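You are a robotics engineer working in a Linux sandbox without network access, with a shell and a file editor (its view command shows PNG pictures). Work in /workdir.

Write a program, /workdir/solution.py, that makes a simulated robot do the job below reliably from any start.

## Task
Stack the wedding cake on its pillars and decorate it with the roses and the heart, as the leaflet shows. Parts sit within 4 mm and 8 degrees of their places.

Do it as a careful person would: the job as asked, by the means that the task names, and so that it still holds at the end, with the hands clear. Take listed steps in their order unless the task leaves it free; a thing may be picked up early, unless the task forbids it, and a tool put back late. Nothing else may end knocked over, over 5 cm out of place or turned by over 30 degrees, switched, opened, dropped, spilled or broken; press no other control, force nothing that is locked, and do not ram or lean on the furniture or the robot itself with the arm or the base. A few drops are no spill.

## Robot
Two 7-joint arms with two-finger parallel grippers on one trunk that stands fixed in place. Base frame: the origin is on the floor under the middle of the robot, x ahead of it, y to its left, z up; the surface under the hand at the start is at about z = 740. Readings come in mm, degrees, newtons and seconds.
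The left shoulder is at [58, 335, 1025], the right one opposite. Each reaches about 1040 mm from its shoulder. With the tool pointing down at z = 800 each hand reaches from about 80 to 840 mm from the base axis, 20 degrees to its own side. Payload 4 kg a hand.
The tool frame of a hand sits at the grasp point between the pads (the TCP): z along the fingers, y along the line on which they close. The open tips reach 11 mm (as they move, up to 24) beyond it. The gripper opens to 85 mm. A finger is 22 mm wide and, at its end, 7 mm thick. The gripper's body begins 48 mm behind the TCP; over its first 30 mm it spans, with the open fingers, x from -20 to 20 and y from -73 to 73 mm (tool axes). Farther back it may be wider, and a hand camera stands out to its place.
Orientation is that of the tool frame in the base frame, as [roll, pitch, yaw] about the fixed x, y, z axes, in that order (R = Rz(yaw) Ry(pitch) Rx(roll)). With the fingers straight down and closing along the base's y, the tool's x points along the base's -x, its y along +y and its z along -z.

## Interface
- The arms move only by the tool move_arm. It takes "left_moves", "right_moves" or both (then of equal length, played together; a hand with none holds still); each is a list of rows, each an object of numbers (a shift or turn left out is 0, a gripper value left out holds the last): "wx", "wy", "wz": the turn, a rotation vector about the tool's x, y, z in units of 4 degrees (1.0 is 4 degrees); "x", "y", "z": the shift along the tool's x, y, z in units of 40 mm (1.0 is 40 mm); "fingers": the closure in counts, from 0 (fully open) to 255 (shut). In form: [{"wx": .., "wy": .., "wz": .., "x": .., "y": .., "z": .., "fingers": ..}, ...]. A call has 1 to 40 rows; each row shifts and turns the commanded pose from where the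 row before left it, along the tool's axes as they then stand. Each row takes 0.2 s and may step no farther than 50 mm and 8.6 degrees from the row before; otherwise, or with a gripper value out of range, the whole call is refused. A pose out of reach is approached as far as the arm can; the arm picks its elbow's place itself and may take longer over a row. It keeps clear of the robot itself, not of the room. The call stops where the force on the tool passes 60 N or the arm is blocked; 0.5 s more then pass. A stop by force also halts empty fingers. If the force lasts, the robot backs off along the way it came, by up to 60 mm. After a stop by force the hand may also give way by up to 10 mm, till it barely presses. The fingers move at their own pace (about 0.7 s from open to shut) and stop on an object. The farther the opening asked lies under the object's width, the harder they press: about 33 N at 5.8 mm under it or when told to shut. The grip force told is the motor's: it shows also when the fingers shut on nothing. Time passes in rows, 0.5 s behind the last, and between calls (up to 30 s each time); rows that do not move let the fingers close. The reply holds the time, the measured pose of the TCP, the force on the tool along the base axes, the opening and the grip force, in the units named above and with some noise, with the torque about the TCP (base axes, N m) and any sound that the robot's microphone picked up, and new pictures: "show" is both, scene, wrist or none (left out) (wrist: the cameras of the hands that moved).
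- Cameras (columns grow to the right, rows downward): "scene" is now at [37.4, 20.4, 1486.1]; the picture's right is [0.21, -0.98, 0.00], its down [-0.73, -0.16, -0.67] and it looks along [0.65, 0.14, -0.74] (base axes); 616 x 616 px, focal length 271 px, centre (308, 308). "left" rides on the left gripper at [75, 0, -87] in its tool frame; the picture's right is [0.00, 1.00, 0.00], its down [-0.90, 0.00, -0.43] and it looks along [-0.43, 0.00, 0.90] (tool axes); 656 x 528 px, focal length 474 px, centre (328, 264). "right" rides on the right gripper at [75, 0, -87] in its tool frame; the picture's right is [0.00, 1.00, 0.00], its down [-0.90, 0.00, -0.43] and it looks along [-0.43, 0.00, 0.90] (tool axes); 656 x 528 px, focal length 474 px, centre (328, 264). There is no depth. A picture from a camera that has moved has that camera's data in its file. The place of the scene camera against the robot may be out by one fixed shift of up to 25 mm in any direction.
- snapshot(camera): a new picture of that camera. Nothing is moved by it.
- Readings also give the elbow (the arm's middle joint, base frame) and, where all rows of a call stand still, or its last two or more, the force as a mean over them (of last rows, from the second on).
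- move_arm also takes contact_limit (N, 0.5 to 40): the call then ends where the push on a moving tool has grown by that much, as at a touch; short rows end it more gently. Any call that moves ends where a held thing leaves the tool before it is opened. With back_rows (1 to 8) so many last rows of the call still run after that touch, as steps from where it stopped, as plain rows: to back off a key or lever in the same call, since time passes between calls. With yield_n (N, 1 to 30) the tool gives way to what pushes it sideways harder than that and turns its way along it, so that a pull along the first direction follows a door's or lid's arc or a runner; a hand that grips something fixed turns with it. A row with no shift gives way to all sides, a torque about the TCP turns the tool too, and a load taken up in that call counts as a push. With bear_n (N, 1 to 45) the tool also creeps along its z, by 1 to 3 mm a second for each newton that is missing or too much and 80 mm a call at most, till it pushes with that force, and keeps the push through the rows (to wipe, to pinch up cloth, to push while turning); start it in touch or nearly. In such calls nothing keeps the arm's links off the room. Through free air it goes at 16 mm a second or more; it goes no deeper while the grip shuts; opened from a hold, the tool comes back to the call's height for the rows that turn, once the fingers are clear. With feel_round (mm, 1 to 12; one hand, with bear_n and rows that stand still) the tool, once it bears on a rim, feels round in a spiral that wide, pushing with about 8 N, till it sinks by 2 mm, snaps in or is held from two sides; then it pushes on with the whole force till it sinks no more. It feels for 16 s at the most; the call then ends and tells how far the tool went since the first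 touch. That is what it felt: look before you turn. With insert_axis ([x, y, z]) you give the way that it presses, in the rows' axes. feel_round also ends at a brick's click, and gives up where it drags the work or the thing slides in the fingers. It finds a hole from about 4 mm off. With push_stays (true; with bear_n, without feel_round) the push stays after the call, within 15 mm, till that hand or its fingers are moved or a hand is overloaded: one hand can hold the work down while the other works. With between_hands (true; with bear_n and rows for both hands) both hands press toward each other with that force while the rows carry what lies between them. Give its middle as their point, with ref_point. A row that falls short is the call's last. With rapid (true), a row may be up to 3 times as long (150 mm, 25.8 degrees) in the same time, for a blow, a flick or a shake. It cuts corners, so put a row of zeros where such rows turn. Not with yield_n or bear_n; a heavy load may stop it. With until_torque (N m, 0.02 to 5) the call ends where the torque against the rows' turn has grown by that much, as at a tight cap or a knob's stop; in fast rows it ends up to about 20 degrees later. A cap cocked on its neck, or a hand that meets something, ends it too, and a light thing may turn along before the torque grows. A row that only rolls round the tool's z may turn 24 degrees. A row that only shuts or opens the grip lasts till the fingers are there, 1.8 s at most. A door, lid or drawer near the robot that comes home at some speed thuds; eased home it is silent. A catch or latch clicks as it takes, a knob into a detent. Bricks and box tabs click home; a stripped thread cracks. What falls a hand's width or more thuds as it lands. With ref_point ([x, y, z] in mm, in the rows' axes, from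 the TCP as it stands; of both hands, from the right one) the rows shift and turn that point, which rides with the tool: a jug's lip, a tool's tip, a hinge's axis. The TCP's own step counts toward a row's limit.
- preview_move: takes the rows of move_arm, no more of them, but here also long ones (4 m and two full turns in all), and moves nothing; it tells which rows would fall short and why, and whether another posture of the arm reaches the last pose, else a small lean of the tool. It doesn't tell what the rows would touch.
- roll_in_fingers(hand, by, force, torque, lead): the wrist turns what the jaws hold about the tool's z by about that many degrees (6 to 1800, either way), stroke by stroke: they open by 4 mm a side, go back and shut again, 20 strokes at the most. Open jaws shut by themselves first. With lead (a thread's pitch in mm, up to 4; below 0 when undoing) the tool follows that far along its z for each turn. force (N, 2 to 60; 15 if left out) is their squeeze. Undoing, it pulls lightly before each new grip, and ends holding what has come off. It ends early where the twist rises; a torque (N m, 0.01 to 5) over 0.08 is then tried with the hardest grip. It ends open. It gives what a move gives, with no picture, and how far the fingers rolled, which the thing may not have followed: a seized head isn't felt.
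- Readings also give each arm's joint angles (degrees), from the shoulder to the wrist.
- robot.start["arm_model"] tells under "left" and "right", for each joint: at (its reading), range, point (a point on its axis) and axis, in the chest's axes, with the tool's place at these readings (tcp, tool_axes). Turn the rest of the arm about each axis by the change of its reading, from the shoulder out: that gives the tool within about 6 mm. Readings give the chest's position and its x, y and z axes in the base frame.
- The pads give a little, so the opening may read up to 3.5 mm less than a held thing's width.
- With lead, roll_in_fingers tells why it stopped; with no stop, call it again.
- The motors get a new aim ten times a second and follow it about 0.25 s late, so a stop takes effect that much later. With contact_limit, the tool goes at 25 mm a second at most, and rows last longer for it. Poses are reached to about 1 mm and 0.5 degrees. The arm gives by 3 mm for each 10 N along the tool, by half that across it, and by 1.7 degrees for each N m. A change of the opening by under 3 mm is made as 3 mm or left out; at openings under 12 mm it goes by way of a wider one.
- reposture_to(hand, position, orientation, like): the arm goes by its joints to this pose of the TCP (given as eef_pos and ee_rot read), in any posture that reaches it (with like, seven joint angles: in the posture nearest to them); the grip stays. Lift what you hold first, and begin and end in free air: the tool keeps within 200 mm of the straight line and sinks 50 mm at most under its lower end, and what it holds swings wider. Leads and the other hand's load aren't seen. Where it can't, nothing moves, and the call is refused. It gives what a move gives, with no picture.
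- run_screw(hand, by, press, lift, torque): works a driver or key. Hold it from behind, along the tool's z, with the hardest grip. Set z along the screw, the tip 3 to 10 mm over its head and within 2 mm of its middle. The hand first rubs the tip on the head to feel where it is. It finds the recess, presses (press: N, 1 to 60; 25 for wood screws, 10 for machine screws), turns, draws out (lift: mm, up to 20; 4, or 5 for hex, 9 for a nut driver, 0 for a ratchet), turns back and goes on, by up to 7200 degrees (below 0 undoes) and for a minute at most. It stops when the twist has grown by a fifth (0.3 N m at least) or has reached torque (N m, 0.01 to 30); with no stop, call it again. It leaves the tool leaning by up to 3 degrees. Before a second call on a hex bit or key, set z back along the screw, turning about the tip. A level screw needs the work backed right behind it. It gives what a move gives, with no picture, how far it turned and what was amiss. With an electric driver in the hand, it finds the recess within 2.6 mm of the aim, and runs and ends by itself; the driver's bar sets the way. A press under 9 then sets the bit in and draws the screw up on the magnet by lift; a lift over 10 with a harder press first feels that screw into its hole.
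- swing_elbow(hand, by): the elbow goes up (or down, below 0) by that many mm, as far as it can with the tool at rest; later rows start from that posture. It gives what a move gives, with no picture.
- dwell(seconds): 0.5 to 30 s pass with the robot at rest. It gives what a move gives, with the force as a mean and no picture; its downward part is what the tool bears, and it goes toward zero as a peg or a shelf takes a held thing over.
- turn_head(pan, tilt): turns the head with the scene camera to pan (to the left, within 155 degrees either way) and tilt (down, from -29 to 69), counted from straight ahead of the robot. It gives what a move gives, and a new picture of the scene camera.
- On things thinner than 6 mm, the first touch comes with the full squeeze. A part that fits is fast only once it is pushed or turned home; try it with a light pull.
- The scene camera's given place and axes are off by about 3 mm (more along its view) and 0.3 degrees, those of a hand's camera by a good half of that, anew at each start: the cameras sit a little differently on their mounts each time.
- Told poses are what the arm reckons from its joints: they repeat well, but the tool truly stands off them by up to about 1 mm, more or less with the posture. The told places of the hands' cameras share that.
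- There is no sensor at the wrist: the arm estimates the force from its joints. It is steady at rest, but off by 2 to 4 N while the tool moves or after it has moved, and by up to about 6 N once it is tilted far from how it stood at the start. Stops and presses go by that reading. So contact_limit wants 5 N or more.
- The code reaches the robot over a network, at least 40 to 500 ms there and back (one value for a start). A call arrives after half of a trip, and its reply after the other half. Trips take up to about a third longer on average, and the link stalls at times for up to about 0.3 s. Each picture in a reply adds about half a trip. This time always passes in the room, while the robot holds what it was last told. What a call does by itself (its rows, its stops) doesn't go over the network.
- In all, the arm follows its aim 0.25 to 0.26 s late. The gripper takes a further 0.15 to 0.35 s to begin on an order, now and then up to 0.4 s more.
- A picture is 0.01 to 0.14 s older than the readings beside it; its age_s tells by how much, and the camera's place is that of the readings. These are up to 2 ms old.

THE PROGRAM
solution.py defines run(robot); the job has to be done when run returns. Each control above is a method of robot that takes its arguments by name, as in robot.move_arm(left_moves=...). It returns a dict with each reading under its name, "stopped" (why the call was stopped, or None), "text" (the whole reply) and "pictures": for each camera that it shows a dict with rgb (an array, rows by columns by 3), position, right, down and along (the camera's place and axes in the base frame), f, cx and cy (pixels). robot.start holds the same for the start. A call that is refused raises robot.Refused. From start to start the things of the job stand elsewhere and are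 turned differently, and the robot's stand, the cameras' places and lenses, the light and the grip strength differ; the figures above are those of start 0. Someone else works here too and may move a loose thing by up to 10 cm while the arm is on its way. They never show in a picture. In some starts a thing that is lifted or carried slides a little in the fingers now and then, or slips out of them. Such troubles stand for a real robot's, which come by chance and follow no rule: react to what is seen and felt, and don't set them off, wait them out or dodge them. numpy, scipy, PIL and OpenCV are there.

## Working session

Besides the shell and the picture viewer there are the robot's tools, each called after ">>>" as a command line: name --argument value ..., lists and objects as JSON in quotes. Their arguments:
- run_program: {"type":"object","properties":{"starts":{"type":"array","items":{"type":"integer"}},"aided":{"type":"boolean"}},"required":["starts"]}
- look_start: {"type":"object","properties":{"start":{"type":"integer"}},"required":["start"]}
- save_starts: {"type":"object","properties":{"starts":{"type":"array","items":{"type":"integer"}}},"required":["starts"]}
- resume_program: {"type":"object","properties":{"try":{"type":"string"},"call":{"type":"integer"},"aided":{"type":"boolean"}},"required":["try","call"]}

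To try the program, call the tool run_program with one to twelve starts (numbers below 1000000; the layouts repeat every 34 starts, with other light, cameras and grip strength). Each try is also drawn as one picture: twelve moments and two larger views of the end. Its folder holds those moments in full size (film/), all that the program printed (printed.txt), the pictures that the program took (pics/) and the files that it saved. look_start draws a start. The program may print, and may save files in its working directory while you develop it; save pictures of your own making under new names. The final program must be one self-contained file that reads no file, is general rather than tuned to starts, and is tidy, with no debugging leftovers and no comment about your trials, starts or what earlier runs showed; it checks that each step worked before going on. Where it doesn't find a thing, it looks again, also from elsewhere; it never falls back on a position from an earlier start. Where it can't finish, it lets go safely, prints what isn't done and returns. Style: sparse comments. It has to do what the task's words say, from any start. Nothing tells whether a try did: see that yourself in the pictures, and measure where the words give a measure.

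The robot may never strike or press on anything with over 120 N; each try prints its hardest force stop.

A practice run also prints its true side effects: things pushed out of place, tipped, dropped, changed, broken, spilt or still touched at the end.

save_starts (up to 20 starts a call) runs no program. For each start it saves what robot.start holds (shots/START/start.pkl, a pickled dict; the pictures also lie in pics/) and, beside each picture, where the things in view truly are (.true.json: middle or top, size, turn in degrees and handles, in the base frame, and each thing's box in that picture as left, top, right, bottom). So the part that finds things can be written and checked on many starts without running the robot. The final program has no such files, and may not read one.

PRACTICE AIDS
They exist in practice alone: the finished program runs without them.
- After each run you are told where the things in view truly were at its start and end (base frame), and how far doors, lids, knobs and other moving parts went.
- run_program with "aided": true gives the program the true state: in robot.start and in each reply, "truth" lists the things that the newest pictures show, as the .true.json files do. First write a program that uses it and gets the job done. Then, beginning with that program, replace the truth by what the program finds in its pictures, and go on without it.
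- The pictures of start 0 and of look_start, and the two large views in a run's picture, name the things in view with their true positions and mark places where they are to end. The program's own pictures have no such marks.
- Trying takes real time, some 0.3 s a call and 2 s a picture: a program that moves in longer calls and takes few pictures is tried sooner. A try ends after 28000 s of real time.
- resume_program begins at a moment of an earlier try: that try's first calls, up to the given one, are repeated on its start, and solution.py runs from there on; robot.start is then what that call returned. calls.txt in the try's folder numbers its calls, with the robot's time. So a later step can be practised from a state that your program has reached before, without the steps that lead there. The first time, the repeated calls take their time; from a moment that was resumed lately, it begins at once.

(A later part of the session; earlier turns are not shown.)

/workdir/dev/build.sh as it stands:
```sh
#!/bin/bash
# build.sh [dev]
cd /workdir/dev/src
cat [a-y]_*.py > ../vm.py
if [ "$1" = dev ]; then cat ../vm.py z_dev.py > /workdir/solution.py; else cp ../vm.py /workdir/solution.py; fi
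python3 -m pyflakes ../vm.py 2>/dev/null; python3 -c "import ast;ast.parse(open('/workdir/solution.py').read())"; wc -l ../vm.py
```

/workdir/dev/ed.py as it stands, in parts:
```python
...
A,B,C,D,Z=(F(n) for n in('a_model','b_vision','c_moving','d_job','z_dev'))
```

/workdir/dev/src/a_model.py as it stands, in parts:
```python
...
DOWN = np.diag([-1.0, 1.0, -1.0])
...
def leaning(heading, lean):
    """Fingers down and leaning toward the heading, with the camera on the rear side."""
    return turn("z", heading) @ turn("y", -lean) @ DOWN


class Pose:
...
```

```bash
cd /workdir; head -c 29000 dev/src/d_job.py
```

```text
# The job

TRIES = 7
PARKED = {"right": Pose([330, -450, 1100], DOWN), "left": Pose([450, 480, 1130], DOWN)}
SEARCH = [np.array([x, y, TABLE + 50]) for x, y in
          ((530, -70), (560, 420), (680, 400), (600, 180), (440, 420), (440, 150), (640, -100), (720, 100), (620, 520))]
# Columns that stand for the kit to the left of the work.
KEEP_OUT = [(x, y, 45, TABLE + top) for x in range(550, 780, 40) for y, top in ((660, 45), (695, 125))]
SMALL_GRIP = Pose([0, 0, 12.5] - leaning(0, 15) @ [0, 0, 7.8], leaning(0, 15))
SMALL_WIDTH = 74.5


def viewpoint(target, heading, lean, distance):
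    """The tool's pose from which the camera sees the target clear of the fingers."""
    R = leaning(heading, lean)
    return Pose(target - R @ (CAMERA_AT + CAMERA_AXES @ [0, -0.14, 0.99] * distance), R)


def pusher(centre, heading, gap=0):
    """The left hand upright behind the middle tier's plate, its fingers 56 apart."""
    return upright(centre, heading) @ Pose([76.6 + gap, 0, 3 + fingertip(56)], DOWN)


def beneath(place):
    """Where the lifters are clear of the middle tier's plate."""
    return place.p - (4 if place.p[2] > TABLE + 5 else 0) * UP


@dataclass
class Hold:
    """The tool's pose on what it holds, points on that thing's outside, and the hole that it came from."""
    tool: Pose
    points: np.ndarray
    home: Site = None


class Job:
    def __init__(self, robot):
        self.arms, self.troubles = Arms(robot), (Trouble, robot.Refused)
        self.rack, self.bottom, self.middle, self.small = self.stands = make_stands()
        self.mount = Pose(CAMERA_AT, CAMERA_AXES)
        self.cast = colour_cast(robot.start["pictures"]["left"])
        self.hold, self.failures, self.chance = None, 0, np.random.default_rng(0)

    def steps(self):
        return [("finding the tiers and the rack", lambda: self.persist(self.survey)),
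                ("the large rose", lambda: self.fill(self.bottom, LARGE_ROSE)),
                ("the small roses", lambda: self.fill(self.bottom, ROSE)),
                ("the long pillars", lambda: self.fill(self.bottom, LONG_PILLAR)),
                ("the middle tier", lambda: self.persist(self.stack_middle)),
                ("the short pillars", lambda: self.fill(self.middle, SHORT_PILLAR)),
                ("the small tier", lambda: self.persist(self.stack_small)),
                ("the heart", lambda: self.fill(self.small, HEART))]

    def persist(self, step, *arguments):
        """Tries a step till it works, each time anew from the parking places."""
        for self.failures in range(TRIES):
            try:
                return step(*arguments)
            except self.troubles as trouble:
                if self.failures == TRIES - 1:
                    raise
                print(f"Trying again: {trouble}.")
                self.withdraw()

    def choose(self, options, lack):
        """The best of these scored options; the more often the step has failed, the more the choice varies."""
        if not options:
            raise Trouble(lack)
        return max(options, key=lambda option: option[0] + self.chance.normal(0, 0.6 * self.failures))[1]

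    # Getting about

    def known(self, but=None):
        return [stand for stand in self.stands if stand.place and stand is not but]

    def columns(self, but=None, table=True):
        found = [column for stand in self.known(but) for column in stand.columns()]
        return np.array(found + KEEP_OUT + [(0, 0, 5000, TABLE if table else 0)])

    def follow(self, goal, hand, opening=None, step=45, carried=None):
        """Goes by the shortest free route that the arm can follow, and says whether there was one."""
        widths = {round(self.arms.width(hand)), round(opening or self.arms.width(hand))}
        load = [self.hold.tool.inverse().at(self.hold.points)] if self.hold and hand == "left" else []
        points, columns = np.vstack([*map(hand_points, widths), *load]), self.columns(carried)
        free = (stops for margin, stops in product((22, 7), routes(self.arms.pose(hand), goal))
                if is_free(stops, points, columns, hand, margin))
        for stops in islice(free, 6):
            if self.arms.can_follow(stops, hand):
                stopped = self.arms.play({hand: through(stops, step)}, opening)
                if stopped or self.arms.pose(hand).distance(goal) > 8:
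                    raise Trouble(f"the {hand} hand did not get there ({stopped})")
                return True
        return False

    def travel(self, goal, hand="left", opening=None):
        """Goes to the goal, if need be by way of the parking place, to turn the wrist or change the posture."""
        for _ in range(4):
            swing = winding(goal) - winding(self.arms.pose()) if hand == "left" else 0
            if abs(swing) < 130 and self.follow(goal, hand, opening):
                return
            stop = PARKED[hand]
            if hand == "left":
                stop = Pose(stop.p, leaning(facing(stop.p) + winding(goal) - swing + np.clip(swing / 2, -120, 120), 0))
            if not self.follow(stop, hand) and self.arms.pose(hand).p[2] < 1160:
                break
            self.arms.reposture(stop, hand)
        raise Trouble(f"there is no free way for the {hand} hand")

    def withdraw(self):
        """Raises the hands off the work and parks them."""
        away = [hand for hand, parked in PARKED.items() if self.arms.pose(hand).distance(parked) > 8]
        for hand in away:
            self.arms.shift(np.clip(1170 - self.arms.pose(hand).p[2], 0, 90) * UP, 15, hand)
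        for hand in away:
            with suppress(*self.troubles):
                self.travel(PARKED[hand], hand)
                self.arms.reposture(PARKED[hand], hand)

    # Looking

    def look(self):
        return View(self.arms.picture(), self.mount, self.cast)

    def look_at(self, target, distance, lean=10, aside=5):
        poses = [viewpoint(target, facing(target) + aside + turned, lean + more, distance)
                 for turned, more in product(range(0, 100, 20), range(0, 50, 4))]
        self.travel(max(poses, key=lambda pose: (min(spare_reach(pose), 20), not cramped(pose))))
        return self.look()

    def update(self, stand, views, slack=0.5):
        """Corrects the stand's place from these views and returns the marks that they show."""
        others = [other for other in self.known(stand) if other.level == stand.level and other.radius > stand.radius]
        place, matches = identify(views, stand, stand.place, others)
        if matches:
            firm = slack < 1 and stand.place is not None and place.near(stand.place)
            stand.place = refine(matches, stand.place if firm else place, stand.level, slack, firm)
        return matches

    def confirm(self, stand, view):
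        """Corrects the stand's place from a close view, which has to show it about where it was."""
        before = stand.place
        if not self.update(stand, [view]) or not stand.place.near(before):
            raise Trouble(f"the {stand.name} is not where it was")

    def inspect(self, stand):
        views = (self.look_at(stand.top(), 200 + stand.radius, 15, aside) for aside in (5, 30, 55))
        return stand.place is not None and any(len(self.update(stand, [view])) >= 2 for view in views)

    def locate(self, stand):
        """Looks closely at the stand, and searches for it if it is not where it was."""
        if self.inspect(stand):
            return
        if stand.place and self.update(stand, [self.look_at(stand.top(), 380)]) and self.inspect(stand):
            return
        for spot in SEARCH if stand.level == TABLE else []:
            stand.place = None
            view = self.look_at(spot, 400)
            for missing in self.stands:
                if missing.place is None:
                    self.update(missing, [view])
            if self.inspect(stand):
                return
        raise Trouble(f"the {stand.name} is not to be seen")

    def calibrate(self):
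        """Finds how the hand camera sits on its mount."""
        for spot in SEARCH:
            mount, misfit = fit_mount(self.look())
            if misfit < 0.8 and np.linalg.norm(mount.p - CAMERA_AT) < 6:
                self.mount = mount
                return
            self.look_at(spot, 400)
        raise Trouble("the camera does not see the fingers clearly")

    def survey(self):
        for hand, parked in PARKED.items():
            self.arms.reposture(parked, hand)
        self.calibrate()
        self.update(self.bottom, [View(self.arms.robot.start["pictures"]["left"], self.mount, self.cast)])
        for stand in self.stands:
            self.locate(stand)

    # Roses, pillars and the heart

    def best_hold(self, stand, sites, tools):
        """The roomiest way to hold a part at one of the sites: site, heading and the tool's pose on the part."""
        found = []
        for site in sites:
            kind, hole = site.kind, stand.hole(site)
            columns = np.vstack([self.columns(stand), *stand.columns(body=False, without=site)])
            asides = [stand.place.yaw - facing(hole)] if kind is HEART else range(3, 70, 6)
            for aside, (rank, tool) in product(asides, enumerate(tools)):
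                pose = upright(hole, facing(hole) + aside) @ tool
                room = clearance(pose.at(hand_points(kind.opening)), columns)
                reach = spare_reach(pose.moved((kind.height + 20) * UP))
                if room > 1.5 and reach > 0:
                    score = min(room, 10) + min(reach, 40) / 5 - abs(aside - 12) / 25 - 1.5 * rank
                    found.append((score, (site, facing(hole) + aside, tool)))
        return self.choose(found, f"there is no room for the hand at the {stand.name}")

    def holding(self, kind):
        return -4 < self.arms.width() - kind.width < 7

    def look_at_held(self):
        """Takes a picture, and from it how the part now sits in the fingers."""
        kind, view = self.hold.home.kind, self.look()
        if not self.holding(kind):
            raise Trouble(f"the {kind.name} has left the fingers")
        self.hold.tool = fit_hold(view, kind, self.hold.tool)
        return view

    def take(self, kind):
        """Draws a part from the rack."""
        def gripping(up):
            return upright(rack.hole(site) + up * UP, heading) @ tool

        rack, arms = self.rack, self.arms
        self.locate(rack)
        sites = [site for site in rack.sites if site.kind is kind and site.filled]
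        site, heading, tool = self.best_hold(rack, sites, kind.tools())
        self.travel(gripping(kind.height + 15), opening=kind.opening)
        before = rack.place
        if self.update(rack, [self.look()]) and not rack.place.near(before):
            raise Trouble("the rack is not where it was")
        if arms.lower(gripping(4), 12, contact_limit=7) or arms.lower(gripping(0), 4, contact_limit=7):
            raise Trouble(f"the hand met something on its way to the {kind.name}")
        arms.grip(kind.width - 6)
        if abs(arms.width() - kind.width) > 3:
            arms.grip(kind.opening)
            raise Trouble(f"the fingers did not close on the {kind.name}")
        pose = arms.pose()
        self.hold, site.filled = Hold(tool, kind.points(), site), False
        if arms.shift((kind.spike + 8) * UP, 8):
            raise Trouble(f"the {kind.name} did not come out of the rack")
        self.travel(pose.moved((kind.spike + 70) * UP - 30 * ahead(heading)))
        before = rack.place
        if self.update(rack, [self.look()]) and rack.place.near(before):
            held = upright(rack.hole(site), heading).inverse() @ pose
            self.hold.tool = Pose(held.p * [1, 0, 1], leaning(0, np.degrees(np.arcsin(held.R[0, 2]))))
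        self.look_at_held()

    def insert(self, stand, site):
        """Sets the held part into the hole and lets go."""
        def placing(up, back=0, aside=0):
            return upright(stand.hole(site), heading) @ Pose([-back, aside, up]) @ self.hold.tool

        kind, arms = site.kind, self.arms
        _, heading, _ = self.best_hold(stand, [site], [self.hold.tool])
        self.travel(placing(kind.spike + 55, 90, 25 if kind is HEART else 0))
        if not self.update(stand, [self.look_at_held()]):
            self.locate(stand)
            raise Trouble(f"the {stand.name} is not where it was")
        for back in (0, 0, 2, -2):
            tool = self.hold.tool
            self.travel(placing(kind.spike + 20))
            self.confirm(stand, self.look_at_held())
            tip = tool.inverse().at([0, 0, -kind.spike])
            if self.hold.tool is not tool:
                continue
            for up, step in ((kind.spike + 3, 5), (kind.spike - 5, 1.5), (1.5, 4)):
                if arms.lower(placing(up, back), step, tip, contact_limit=6):
                    break
            if arms.pose().p[2] - placing(0).p[2] < kind.spike - 10:
                break
            arms.shift(20 * UP, 8)
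        else:
            raise Trouble(f"the {kind.name} does not go into its hole")
        arms.grip(kind.opening)
        site.filled = True
        arms.go(placing(kind.height + 15), 12)
        if not standing(self.look(), stand, site):
            raise Trouble(f"the {kind.name} is not seen in its hole")
        self.hold = None

    def trace(self, stand, site):
        """Looks for a part that has left the fingers: in its hole, and where it came from."""
        for owner, hole in ((stand, site), (self.rack, self.hold.home)):
            target = owner.hole(hole) + hole.kind.height / 2 * UP
            hole.filled = any(standing(self.look_at(target, 220, 30, aside), owner, hole) for aside in (5, 25, 45))
            if hole.filled:
                self.hold = None
                return
        raise Trouble(f"the {site.kind.name} is lost")

    def fill_site(self, stand, site):
        if self.hold and not self.holding(site.kind):
            self.trace(stand, site)
        if not site.filled:
            if not self.hold:
                self.take(site.kind)
            self.insert(stand, site)

    def fill(self, stand, kind):
        sites = [site for site in stand.sites if site.kind is kind]
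        for site in sorted(sites, key=lambda site: -np.linalg.norm((stand.hole(site) - SHOULDER["left"])[:2])):
            self.persist(self.fill_site, stand, site)

    # The tiers

    def seat_on(self, stand, pillar):
        return stand.place @ Pose([0, 0, stand.height + pillar.height - 8])

    def check_seat(self, tier, seat):
        """Looks from two sides whether the tier sits on its pillars."""
        tier.level = seat.p[2]
        views = [self.look_at(tier.top(), 200, lean, aside) for lean, aside in ((30, 50), (25, 5))]
        if len(self.update(tier, views, slack=6)) < 4 and not self.inspect(tier):
            tier.place, tier.level = None, TABLE
            raise Trouble(f"the {tier.name} is not to be seen on its pillars")
        if tier.place.distance(seat) > 3.2 or tier.place.tilt > 2.5 or abs(wrap(tier.place.yaw - seat.yaw)) > 6:
            raise Trouble(f"the {tier.name} does not sit on its pillars")
        tier.place = upright([*tier.place.p[:2], seat.p[2]], tier.place.yaw)

    def lifting_room(self, centre, across):
        """How well both hands fit at the middle tier if it stands there; below zero they do not."""
        columns, spare = self.columns(self.middle, table=False), []
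        for gap, up in ((0, 0), (15, 0), (30, 80)):
            for hand, pose in Lifters(centre + up * UP, across, gap).poses().items():
                spare += [spare_reach(pose, hand) - 12, clearance(pose.at(hand_points(OPEN)), columns) - 10]
        return min(spare)

    def lifting_line(self, start, goal):
        """The best direction from the right hand to the left for carrying the tier between these places."""
        swing = wrap(goal.yaw - start.yaw)
        options = []
        for across in range(65, 116, 5):
            room = min(self.lifting_room(start.p, across), self.lifting_room(goal.p, across + swing))
            if room > 0 and 65 <= across + swing <= 115:
                options.append((min(room, 25) - abs(across + swing / 2 - 88) / 3, across))
        return self.choose(options, "") if options else None

    def push_middle(self):
        """Draws the middle tier toward the robot, to where there is room for both hands."""
        tier, arms = self.middle, self.arms
        centre, columns = tier.place.p, self.columns(tier, table=False)
        options = []
        for aside, length in product(range(3, 75, 6), range(30, 300, 15)):
            heading = facing(centre) + aside
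            goal = centre - length * ahead(heading)
            if goal[0] < 370 or heading < facing(goal) + 2:
                continue
            start = pusher(centre, heading, 6)
            way = np.linspace(centre, goal, 12)
            room = min(clearance(start.at(hand_points(56)), columns), clearance(way, columns) - PLATE,
                       spare_reach(start.moved(80 * UP)))
            ease = min(self.lifting_room(goal, across) for across in (75, 100)) if room > 3 else 0
            if ease > 0:
                options.append((min(room, 15) + min(ease, 20) / 2 - length / 20, (heading, length)))
        heading, length = self.choose(options, "there is no way to draw the middle tier into the open")
        self.travel(pusher(centre, heading, 6).moved(80 * UP), opening=56)
        for up in (52, 0):
            self.confirm(tier, self.look())
            if arms.lower(pusher(tier.place.p, heading, 6).moved(up * UP), 4, contact_limit=7):
                raise Trouble("the hand met something behind the middle tier")
        tier.place = tier.place.moved(-length * ahead(heading))
        arms.go(pusher(tier.place.p, heading), 6)
        arms.go(pusher(tier.place.p, heading, 8), 8)
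        arms.shift(80 * UP, 20)

    def reach_under_middle(self, across):
        tier, arms = self.middle, self.arms
        hands = Lifters(tier.place.p + 80 * UP, across, 30)
        for hand, pose in hands.poses().items():
            self.travel(pose, hand, OPEN)
        if tier.level == TABLE:
            self.confirm(tier, self.look())
        for up, gap in ((58, 26), (38, 22), (20, 17), (4, 12)):
            stopped = hands.move(arms, beneath(tier.place) + up * UP, gap, 4, contact_limit=7)
            if stopped or not in_place(self.look(), tier):
                hands.move(arms, hands.centre + 10 * UP, gap + 8, 6)
                raise Trouble("the middle tier is not where it was")
        hands.centre = beneath(tier.place)
        for hand, pose in hands.poses().items():
            arms.lower(pose, 3, (0, -OPEN / 2, 11), hand)
        return hands

    def carry_middle(self, goal, across):
        """Lifts the tier between both hands and sets it down at the goal, or back if something is amiss."""
        def over(place):
            return hands.move(arms, [*place.p[:2], top], -1, 12, across + wrap(place.yaw - start.yaw))

        def carried():
            view = self.look()
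            roses = [site for site in self.bottom.sites if site.kind is ROSE]
            on_cake = hands.centre[2] > TABLE + 100 and np.linalg.norm((hands.centre - self.bottom.place.p)[:2]) < 10
            return (has_ribbon(view, tier, Pose(hands.centre))
                    and (not on_cake or any(standing(view, self.bottom, site) for site in roses)))

        tier, arms = self.middle, self.arms
        hands = self.reach_under_middle(across)
        start = tier.place
        top = max(start.p[2], goal.p[2]) + 22
        hands.move(arms, hands.centre, -1, 2)
        hands.move(arms, start.p + 12 * UP, -1, 2)
        arrived = not over(start) and carried() and not over(goal) and carried()
        if not arrived:
            over(start)
        tier.place = goal if arrived else start
        hands.move(arms, tier.place.p + 10 * UP, -1, 4 if arrived else 12)
        hands.move(arms, beneath(tier.place), -1, 2, **{} if arrived else {"contact_limit": 8})
        hands.move(arms, hands.centre, 17, 3)
        if not arrived:
            raise Trouble("the middle tier was not carried to its place")
        self.withdraw()

    def stack_middle(self):
        tier = self.middle
        for _ in range(4):
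            for stand in (self.bottom, self.small, tier) if tier.level == TABLE else ():
                self.locate(stand)
            seat = self.seat_on(self.bottom, LONG_PILLAR)
            turned = upright(tier.place.p, seat.yaw)
            if across := self.lifting_line(tier.place, seat):
                self.carry_middle(seat, across)
                return self.check_seat(tier, seat)
            if abs(wrap(seat.yaw - tier.place.yaw)) > 8 and (across := self.lifting_line(tier.place, turned)):
                self.carry_middle(turned, across)
            else:
                self.push_middle()
        raise Trouble("there is no room for both hands at the middle tier")

    def small_heading(self, seat):
        """The roomiest side from which to take the small tier, such that the wrist can also set it down."""
        tier, options = self.small, []
        swing = wrap(seat.yaw - tier.place.yaw)
        columns = self.columns(tier, table=False) if tier.level == TABLE else np.array(KEEP_OUT)
        least = max(facing(tier.place.p), facing(seat.p) - swing) + 6
        for heading in np.arange(least, min(facing(tier.place.p), facing(seat.p) - swing) + 315, 8):
            at_seat = upright(seat.p + 30 * UP, heading + swing) @ SMALL_GRIP
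            poses = [upright(tier.place.p, heading) @ Pose([-back, 0, up]) @ SMALL_GRIP
                     for back, up in ((0, 0), (26, 0), (70, 70), (0, 120))]
            room = min(clearance(np.vstack([pose.at(hand_points(OPEN)) for pose in poses]), columns),
                       *(spare_reach(pose) - 5 for pose in [*poses, at_seat]))
            if room > 3:
                options.append((min(room, 15) - min(heading - least, 80) / 10, heading))
        return self.choose(options, "there is no room for the hand at the small tier")

    def take_small(self, heading):
        """Takes the small tier by its plate, with a squeeze too light to mark it."""
        def gripping(back, up):
            return upright(tier.place.p, heading) @ Pose([-back, 0, up]) @ SMALL_GRIP

        tier, arms = self.small, self.arms
        self.travel(gripping(70, 70), opening=OPEN)
        for back, up in ((55, 48), (42, 28), (26, 12), (26, 0), (4, 0), (0, 0)):
            if up > 20 and tier.level == TABLE:
                self.confirm(tier, self.look())
            elif back > 20 and not in_place(self.look(), tier):
                raise Trouble("the small tier is not where it was")
            if arms.lower(gripping(back, up), 4, contact_limit=7):
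                raise Trouble("the hand met something on its way to the small tier")
        for _ in range(4):
            arms.grip(SMALL_WIDTH)
            arms.wait(1.5)
            if arms.width() < SMALL_WIDTH + 2:
                break
            arms.grip(OPEN)
        pose = arms.pose()
        self.hold = Hold(upright(tier.place.p, tier.place.yaw).inverse() @ pose,
                         np.vstack([ring(41, 0, 16), ring(41, 14, 16)]))
        arms.shift(24 * UP, 4)
        if not self.holding_small():
            arms.lower(pose, 3, contact_limit=7)
            arms.grip(OPEN)
            raise Trouble("the small tier did not come up with the hand")

    def holding_small(self):
        if self.hold and not has_ribbon(self.look(), self.small, self.arms.pose() @ self.hold.tool.inverse()):
            self.hold = None
        return self.hold is not None

    def carry_small(self, place):
        above = (place @ self.hold.tool).moved(30 * UP)
        return self.follow(above, "left", step=15, carried=self.small) and self.holding_small()

    def set_small_down(self, place):
        arms, pose = self.arms, place @ self.hold.tool
        arms.lower(pose.moved(12 * UP), 5)
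        arms.lower(pose.moved(0.5 * UP), 2)
        arms.grip(OPEN)
        self.hold, self.small.place = None, place
        arms.shift(45 * ahead(pose.yaw), 8)

    def stack_small(self):
        tier = self.small
        for stand in (self.middle, tier) if tier.level == TABLE else ():
            self.locate(stand)
        seat = self.seat_on(self.middle, SHORT_PILLAR)
        self.take_small(self.small_heading(seat))
        try:
            if not (self.carry_small(seat) and in_place(self.look(), self.middle)):
                raise Trouble("the small tier is not over its pillars")
        except self.troubles:
            if self.holding_small() and self.carry_small(tier.place):
                self.set_small_down(tier.place)
            raise
        self.set_small_down(seat)
        self.check_seat(tier, seat)

    # The end

    def leave(self):
        """Returns what is still in the fingers to the rack, or lays it on the table, and parks the hands."""
        self.withdraw()
        if self.hold and self.hold.home and self.holding(self.hold.home.kind):
            with suppress(*self.troubles):
                self.insert(self.rack, self.hold.home)
            self.withdraw()
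        if self.hold and (not self.hold.home or self.holding(self.hold.home.kind)):
            columns = self.columns(table=False)
            spot = max(grid([400], range(0, 400, 50), [TABLE]), key=lambda spot: clearance(spot[None], columns))
            with suppress(*self.troubles):
                self.travel(upright(spot + 70 * UP, facing(spot) + 10) @ self.hold.tool)
                self.arms.shift(-70 * UP, 3, contact_limit=6)
                self.arms.grip(OPEN)
            self.hold = None
            self.withdraw()


def run(robot):
    job = Job(robot)
    steps = job.steps()
    for k, (_, step) in enumerate(steps):
        try:
            step()
        except job.troubles as trouble:
            print(f"Stopped: {trouble}. Not done: {', '.join(name for name, _ in steps[k:])}.")
            break
    job.leave()
```

```bash
cd /workdir; cat dev/src/z_dev.py; cat dev/mock.py; cat dev/ed.py; cat dev/summ.py
```

```text
# ---- development hooks ----
import pickle, time, traceback
np.set_printoptions(precision=1, suppress=True, linewidth=200)
_D = dict(n=0, pic=0, truth=[], log=[], last={}, job=None, tag='')
_LOG = open('dev.txt', 'w')
_NAME = {"bottom tier": "bottom cake tier", "middle tier": "middle cake tier", "small tier": "small cake tier"}


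def _say(*a):
    print('[c%d t%.0f]' % (_D['n'], _D.get('t', 0)), *a, flush=True, file=_LOG)


class _Proxy:
    def __init__(s, robot):
        s._r, s.start, s.Refused = robot, robot.start, robot.Refused

    def __getattr__(s, name):
        def call(**kw):
            r = getattr(s._r, name)(**kw)
            _D['n'] += 1
            _D['t'] = r.get('t', _D.get('t', 0))
            if r.get('truth'): _D['truth'] = r['truth']
            if r.get('pictures'):
                _D['pic'] += 1
            if name == 'preview_move' and 'short' in r['text']: _say('preview:', r['text'][:200])
            if r.get('stopped'): _say('STOP', r['stopped'][:110], 'F', r.get('left_force'), 'w', r.get('left_grip_width'))
            for k in r:
                if 'sound' in k.lower() or 'hear' in k.lower(): _say('SOUND', k, r[k])
            _D['log'].append(dict(n=_D['n'], pic=_D['pic'], name=name, tag=_D['tag'], kw={k: v for k, v in kw.items() if 'moves' not in k},
                                  reply={k: v for k, v in r.items() if k not in ('pictures', 'text')},
                                  cam={c: {a: b for a, b in p.items() if a != 'rgb'} for c, p in (r.get('pictures') or {}).items()},
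                                  mount=(_D['job'].mount.p, _D['job'].mount.R) if _D['job'] else None))
            return r
        return call


def _wrap(cls, name, after=None, before=None):
    f = getattr(cls, name)
    def g(self, *a, **k):
        if before: before(self, *a, **k)
        r = f(self, *a, **k)
        if after: after(self, r, *a, **k)
        return r
    setattr(cls, name, g)


def _after_update(job, m, stand, views, slack=0.5):
    err = ''
    for t in _D['truth']:
        if t['name'] == _NAME.get(stand.name) and stand.place is not None:
            err = 'err %s yaw %.1f' % (stand.place.p - [*t['centre'][:2], t['foot_top_z'][0]], wrap(stand.place.yaw - t['yaw'] - 90))
    if stand.name == 'rack' and stand.place is not None:
        e = [np.array(stand.hole(s)[:2]) - t['centre'][:2] for s in stand.sites if s.filled for t in _D['truth']
             if np.hypot(*(stand.hole(s)[:2] - t['centre'][:2])) < 12 and t['foot_top_z'][0] < 762]
        if e: err = 'err %s' % np.mean(e, 0)
    _say(' upd', stand.name, ''.join(x.mark.look[0] for x in m), None if stand.place is None else '%s %.1f' % (stand.place.p, stand.place.yaw), err, ('tilt %.1f' % stand.place.tilt) if slack > 2 and m else '')


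def _after_look(job, view):
    tool = view.tool
    for t in _D['truth']:
        c = tool.inverse().at(t['centre'])
        if np.linalg.norm(c) < (110 if 'middle' in t['name'] else 60 if 'heart' in t['name'] else 45) and ('carry' in _D['tag'] if 'middle' in t['name'] else job.hold or 'small' in _D['tag']) and 'bottom' not in t['name']:
            _say('   hand', t['name'], c, 'tilt', t['tilt'], 'yaw', t['yaw'], 'at', t['centre'], 'w', job.arms.width(), job.arms.state['left_gripper_force'])


def _tagger(name):
    def before(job, *a, **k):
        _D['tag'] = name + ' ' + ' '.join(getattr(x, 'name', '') or (('%d,%d' % (x.u, x.v)) if hasattr(x, 'u') else '') for x in a)
        _say('==', _D['tag'])
    return before


_wrap(Job, '__init__', lambda job, r, *a: _D.update(job=job))
_wrap(Job, 'update', _after_update)
_wrap(Job, 'look', _after_look)
for _n in ('take', 'insert', 'trace', 'push_middle', 'carry_middle', 'stack_small', 'check_seat'):
    _wrap(Job, _n, before=_tagger(_n))
_wrap(Job, 'calibrate', lambda job, r: _say('mount', job.mount.p - CAMERA_AT))
_run = run
_print = print


def print(*a, **k):
    if 'file' not in k: _say('PRINT', *a)
    _print(*a, **k)


_fit_hold = fit_hold


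def fit_hold(view, kind, tool):
    new = _fit_hold(view, kind, tool)
    if new is not tool: _say('REFIT', kind.name, (tool @ new.inverse()).at([0, 0, -kind.spike]) + [0, 0, kind.spike], 'pitch', tool.turn_to(new))
    return new




def run(robot):
    t0 = time.process_time()
    try:
        _run(_Proxy(robot))
    except Exception:
        traceback.print_exc()
    print(_D['tag'])
    _say('cpu', time.process_time() - t0)
    pickle.dump(_D['log'], open('log.pkl', 'wb'))
import sys,json,glob,pickle,time
sys.path.insert(0,'/workdir/dev')
import numpy as np
import ik as IK
import vm
from vm import *
np.set_printoptions(precision=0,suppress=True,linewidth=200)
def layout(s):
    T={}
    for f in glob.glob(f'/workdir/shots/{s}/pics/*.true.json'):
        for t in json.load(open(f))['things']: T[t['name']]=t
    P=lambda n: upright([*T[n]['centre'][:2],740],T[n]['yaw']+90)
    r=P('large sugar rose')@Pose([26,-50,0])
    return {'bottom tier':P('bottom cake tier'),'middle tier':P('middle cake tier'),'small tier':P('small cake tier'),'rack':r}
class Refused(Exception): pass
class Mock:
    Refused=Refused
    def __init__(s,start,useik):
        s.start=pickle.load(open(f'/workdir/shots/{start}/start.pkl','rb')); s.st={k:v for k,v in s.start.items() if k!='pictures'}
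        s.P={h:Pose(s.st[h+'_eef_pos'],turn('xyz',s.st[h+'_ee_rot'])) for h in('left','right')}
        s.q={h:np.array(s.st[h+'_joint angles']) for h in s.P}; s.n=0; s.rows=0; s.useik=useik; s.tag=''; s.worst={}
    def rep(s):
        s.n+=1
        for h,p in s.P.items():
            s.st[h+'_eef_pos']=p.p; s.st[h+'_ee_rot']=Rotation.from_matrix(p.R).as_euler('xyz',degrees=True)
        return dict(s.st,stopped=None)
    def move_arm(s,**kw):
        for h in s.P:
            for r in kw.get(h+'_moves',[]):
                s.rows+=1
                d=np.array([r.get(k,0) for k in'xyz'])*40; w=np.array([r.get('w'+k,0) for k in 'xyz'])*4
                assert np.linalg.norm(d)<=50 and np.linalg.norm(w)<=8.6,(d,w)
                s.P[h]=s.P[h]@Pose(d,Rotation.from_rotvec(w,degrees=True).as_matrix())
                if 'fingers' in r:
                    w=OPEN-r['fingers']/255*OPEN; s.st[h+'_grip_width']=w+(6 if len(r)==1 and min(abs(k.width-6-w) for k in (ROSE,LARGE_ROSE,HEART,LONG_PILLAR,SHORT_PILLAR))<0.3 else 0); s.st[h+'_gripper_force']=20
            if s.useik and kw.get(h+'_moves'):
                s.q[h],e,m,_=IK.ik(h,s.P[h].p,s.P[h].R,s.q[h],40)
                if e>2 or m<1: s.worst[s.tag,h]=min(s.worst.get((s.tag,h),99),round(m-e,1)); s.worst.setdefault("q",s.q[h].round())
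        return s.rep()
    def dwell(s,**k): return s.rep()
    def preview_move(s,**k): s.n+=1; return {}
    def reposture_to(s,hand,position,orientation,like):
        s.P[hand]=Pose(position,turn('xyz',orientation))
        if s.useik: s.q[hand]=IK.ik(hand,s.P[hand].p,s.P[hand].R,like,40)[0]
        return s.rep()
vm.in_place=vm.has_ribbon=vm.standing=lambda *a:True
vm.fit_hold=lambda v,k,t:t
vm.View=lambda *a:None
class J(Job):
    def look(s): s.pics+=1; return None
    def update(s,stand,views,slack=.5):
        if stand.place is None: stand.place=s.L[stand.name]
        return [1]*6
    def calibrate(s): pass
    def persist(s,step,*a): return step(*a)
    def push_middle(s):
        a=s.middle.place.p; super().push_middle(); s.notes.append(f'push {a[:2]}->{s.middle.place.p[:2]}')
    def carry_middle(s,goal,across):
        s.notes.append(f'carry b{across} sw{wrap(goal.yaw-s.middle.place.yaw):.0f} z{goal.p[2]:.0f}'); super().carry_middle(goal,across)
    def withdraw(s):
        super().withdraw()
        for h in PARKED:
            if s.arms.pose(h).distance(PARKED[h])>1: s.notes.append('NOT PARKED '+h)
def displace(L,rng):
    R={'bottom tier':112,'middle tier':72,'small tier':41,'rack':150}
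    n=rng.choice(['middle tier','small tier'])
    while True:
        p=L[n].p+ahead(rng.uniform(0,360))*rng.uniform(40,100)
        if all(np.linalg.norm(p-L[o].p)>R[o]+R[n]+18 for o in L if o!=n) and p[0]+R[n]<820 and p[1]+R[n]<610: break
    L[n]=upright(p,L[n].yaw+rng.uniform(-10,10)); return f'{n[:3]}{p[:2]}'
if __name__=='__main__':
  useik='ik' in sys.argv; seeds=[int(a[1:]) for a in sys.argv[1:] if a[0]=='m']
  for st,seed in product([int(a) for a in sys.argv[1:] if a.isdigit()] or range(20),seeds or [None]):
    t0=time.process_time(); m=Mock(st,useik); j=J(m); j.L=layout(st); j.pics=0; j.notes=[]; steps=j.steps()
    if seed is not None:
        j.notes.append(displace(j.L,np.random.default_rng(seed*100+st))); steps=[steps[0],steps[4],steps[6]]
        for x in j.bottom.sites+j.rack.sites[:1]+j.rack.sites[2:6]+j.rack.sites[10:]: x.filled=not x.filled
    try:
        for name,step in steps: m.tag=name; step()
        j.leave(); res='ok'
    except Trouble as e:
        import traceback; res=f'FAIL {name}: {e} '+' '.join(f'{f.name}:{f.lineno}' for f in traceback.extract_tb(e.__traceback__)[2:])
    print(st,res,'calls',m.n,'rows',m.rows,'pics',j.pics,'cpu %.0f'%(time.process_time()-t0),'|','; '.join(j.notes),m.worst or '',flush=True)
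class F:
    def __init__(s,n): s.p='/workdir/dev/src/'+n+'.py'; s.s=open(s.p).read()
    def __call__(s,a,b):
        assert s.s.count(a)==1,(s.s.count(a),a); s.s=s.s.replace(a,b); open(s.p,'w').write(s.s)
    def between(s,a,b,new):
        assert s.s.count(a)==1,(s.s.count(a),a); i=s.s.index(a); j=s.s.index(b,i+1) if b else len(s.s); s.s=s.s[:i]+new+s.s[j:]; open(s.p,'w').write(s.s)
A,B,C,D,Z=(F(n) for n in('a_model','b_vision','c_moving','d_job','z_dev'))
import sys,re,glob,pickle,numpy as np
for d in sys.argv[1:]:
    print('#',d); tag=''; first=None; last={}
    for l in open(d+'/dev.txt'):
        l=l.rstrip(); c=l.split()[0][1:]
        if '==' in l:
            tag=l.split('==')[1].strip()
            if 'take' in tag or 'carry' in tag or 'stack_small' in tag: first=None
        elif ' upd ' in l:
            m=re.match(r'.*upd (\w+)( tier)? (\w*) +\[(.*?)\] (\S+)',l)
            if m:
                p=np.array(m[4].split(),float); n=m[1]
                if n in last and np.linalg.norm(p-last[n])>5 and p[2]<745 and 'push' not in tag: print('  MOVED',c,tag,n,last[n],p)
                last[n]=p
                e=re.search(r'err \[(.*?)\]',l)
                if e and np.abs(np.array(e[1].split(),float)).max()>2.6 and int(c[1:])>20: print('  ERR',tag,'|',l[:110])
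                if 'tilt' in l: print('  ',l[:120])
        elif ' hand ' in l and 'STOP' not in l and 'preview' not in l:
            m=re.match(r'.*hand (.*?) \[(.*?)\] tilt (\d+)',l); p=np.array(m[2].split(),float)
            if first is None or first[0]!=m[1]: first=(m[1],p)
            if 'tier' in m[1]:
                if int(m[3])>1 and (first[0],m[3])!=last.get('t'): print('  TILT',l[:110])
                last['t']=(first[0],m[3])
            elif np.linalg.norm(p-first[1])>1.9 or int(m[3])>2: print('  SLIDE',tag,first[1],'|',l[:110])
        else: print('  ',tag,'|',l[:150].replace('the force on the tool changed by as much as was asked; the commanded pose now li','touch'))
```

View /workdir/start0/pics/000_scene.png

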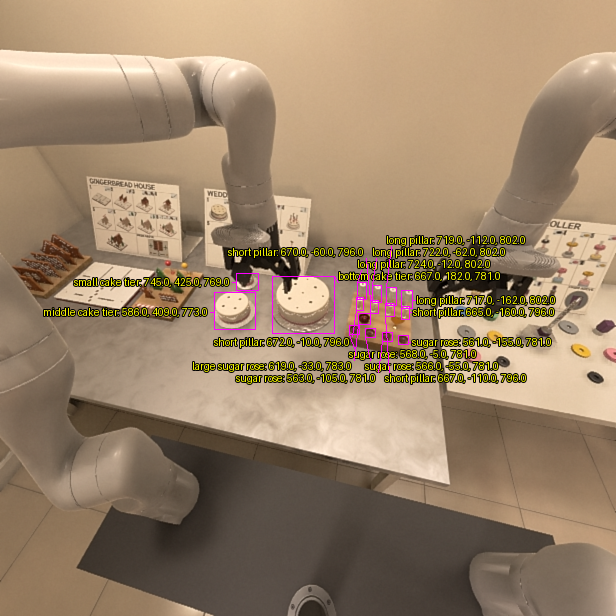

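```bash
cd /workdir/dev; python3 - <<'E'
from ed import *
D('"left": Pose([450, 480, 1130], DOWN)}','"left": Pose([450, 480, 1130], leaning(35, 0))}')
E
./build.sh dev; nproc; for g in "0 1 2 3 4" "5 6 7 8 9" "10 11 12 13 14" "15 16 17 18 19"; do python3 mock.py ik $g & done; wait
```

```text
1212 ../vm.py
2
15 ok calls 359 rows 2247 pics 131 cpu 10 | push [526. 445.]->[452. 350.]; carry b90 sw2 z887 
10 ok calls 360 rows 2271 pics 131 cpu 10 | push [576. 422.]->[415. 386.]; carry b80 sw13 z887 
5 ok calls 359 rows 2221 pics 131 cpu 10 | push [541. 410.]->[431. 362.]; carry b85 sw8 z887 
0 ok calls 359 rows 2228 pics 131 cpu 10 | push [586. 409.]->[448. 350.]; carry b90 sw0 z887 
16 ok calls 360 rows 2278 pics 131 cpu 10 | push [580. 445.]->[377. 391.]; carry b80 sw8 z887 
6 ok calls 360 rows 2254 pics 131 cpu 11 | push [516. 438.]->[404. 394.]; carry b70 sw24 z887 
11 ok calls 360 rows 2284 pics 131 cpu 11 | push [541. 444.]->[382. 399.]; carry b85 sw17 z887 
1 ok calls 360 rows 2258 pics 131 cpu 10 | push [572. 417.]->[411. 383.]; carry b95 sw-9 z887 
17 ok calls 360 rows 2238 pics 131 cpu 11 | push [544. 418.]->[435. 368.]; carry b70 sw25 z887 
12 ok calls 359 rows 2231 pics 131 cpu 11 | push [521. 420.]->[431. 365.]; carry b80 sw15 z887 
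2 ok calls 360 rows 2255 pics 131 cpu 11 | push [579. 436.]->[396. 369.]; carry b70 sw23 z887 
7 ok calls 360 rows 2231 pics 131 cpu 11 | push [568. 445.]->[440. 341.]; carry b75 sw22 z887 
18 ok calls 360 rows 2263 pics 131 cpu 10 | push [489. 416.]->[387. 391.]; carry b80 sw19 z887 
8 ok calls 360 rows 2233 pics 131 cpu 10 | push [488. 408.]->[371. 382.]; carry b100 sw-20 z887 
13 ok calls 360 rows 2277 pics 131 cpu 10 | push [540. 441.]->[372. 375.]; carry b100 sw-18 z887 {('the short pillars', 'left'): np.float64(-3.2), 'q': array([ 28.,   8.,  16., 113.,  -1.,  25., 178.])}
3 ok calls 360 rows 2253 pics 131 cpu 11 | push [516. 426.]->[371. 389.]; carry b105 sw-20 z887 {('the short pillars', 'left'): np.float64(0.5), 'q': array([  0.,  -1., -16., 110.,   2.,  45., 175.])}
19 ok calls 360 rows 2238 pics 131 cpu 11 | push [564. 434.]->[437. 354.]; carry b90 sw2 z887 
9 ok calls 359 rows 2238 pics 131 cpu 10 | push [589. 445.]->[428. 364.]; carry b90 sw7 z887 
4 ok calls 358 rows 2241 pics 131 cpu 10 | push [525. 434.]->[451. 360.]; carry b85 sw7 z887 
14 ok calls 360 rows 2243 pics 131 cpu 11 | push [585. 425.]->[449. 362.]; carry b100 sw-17 z887 
```

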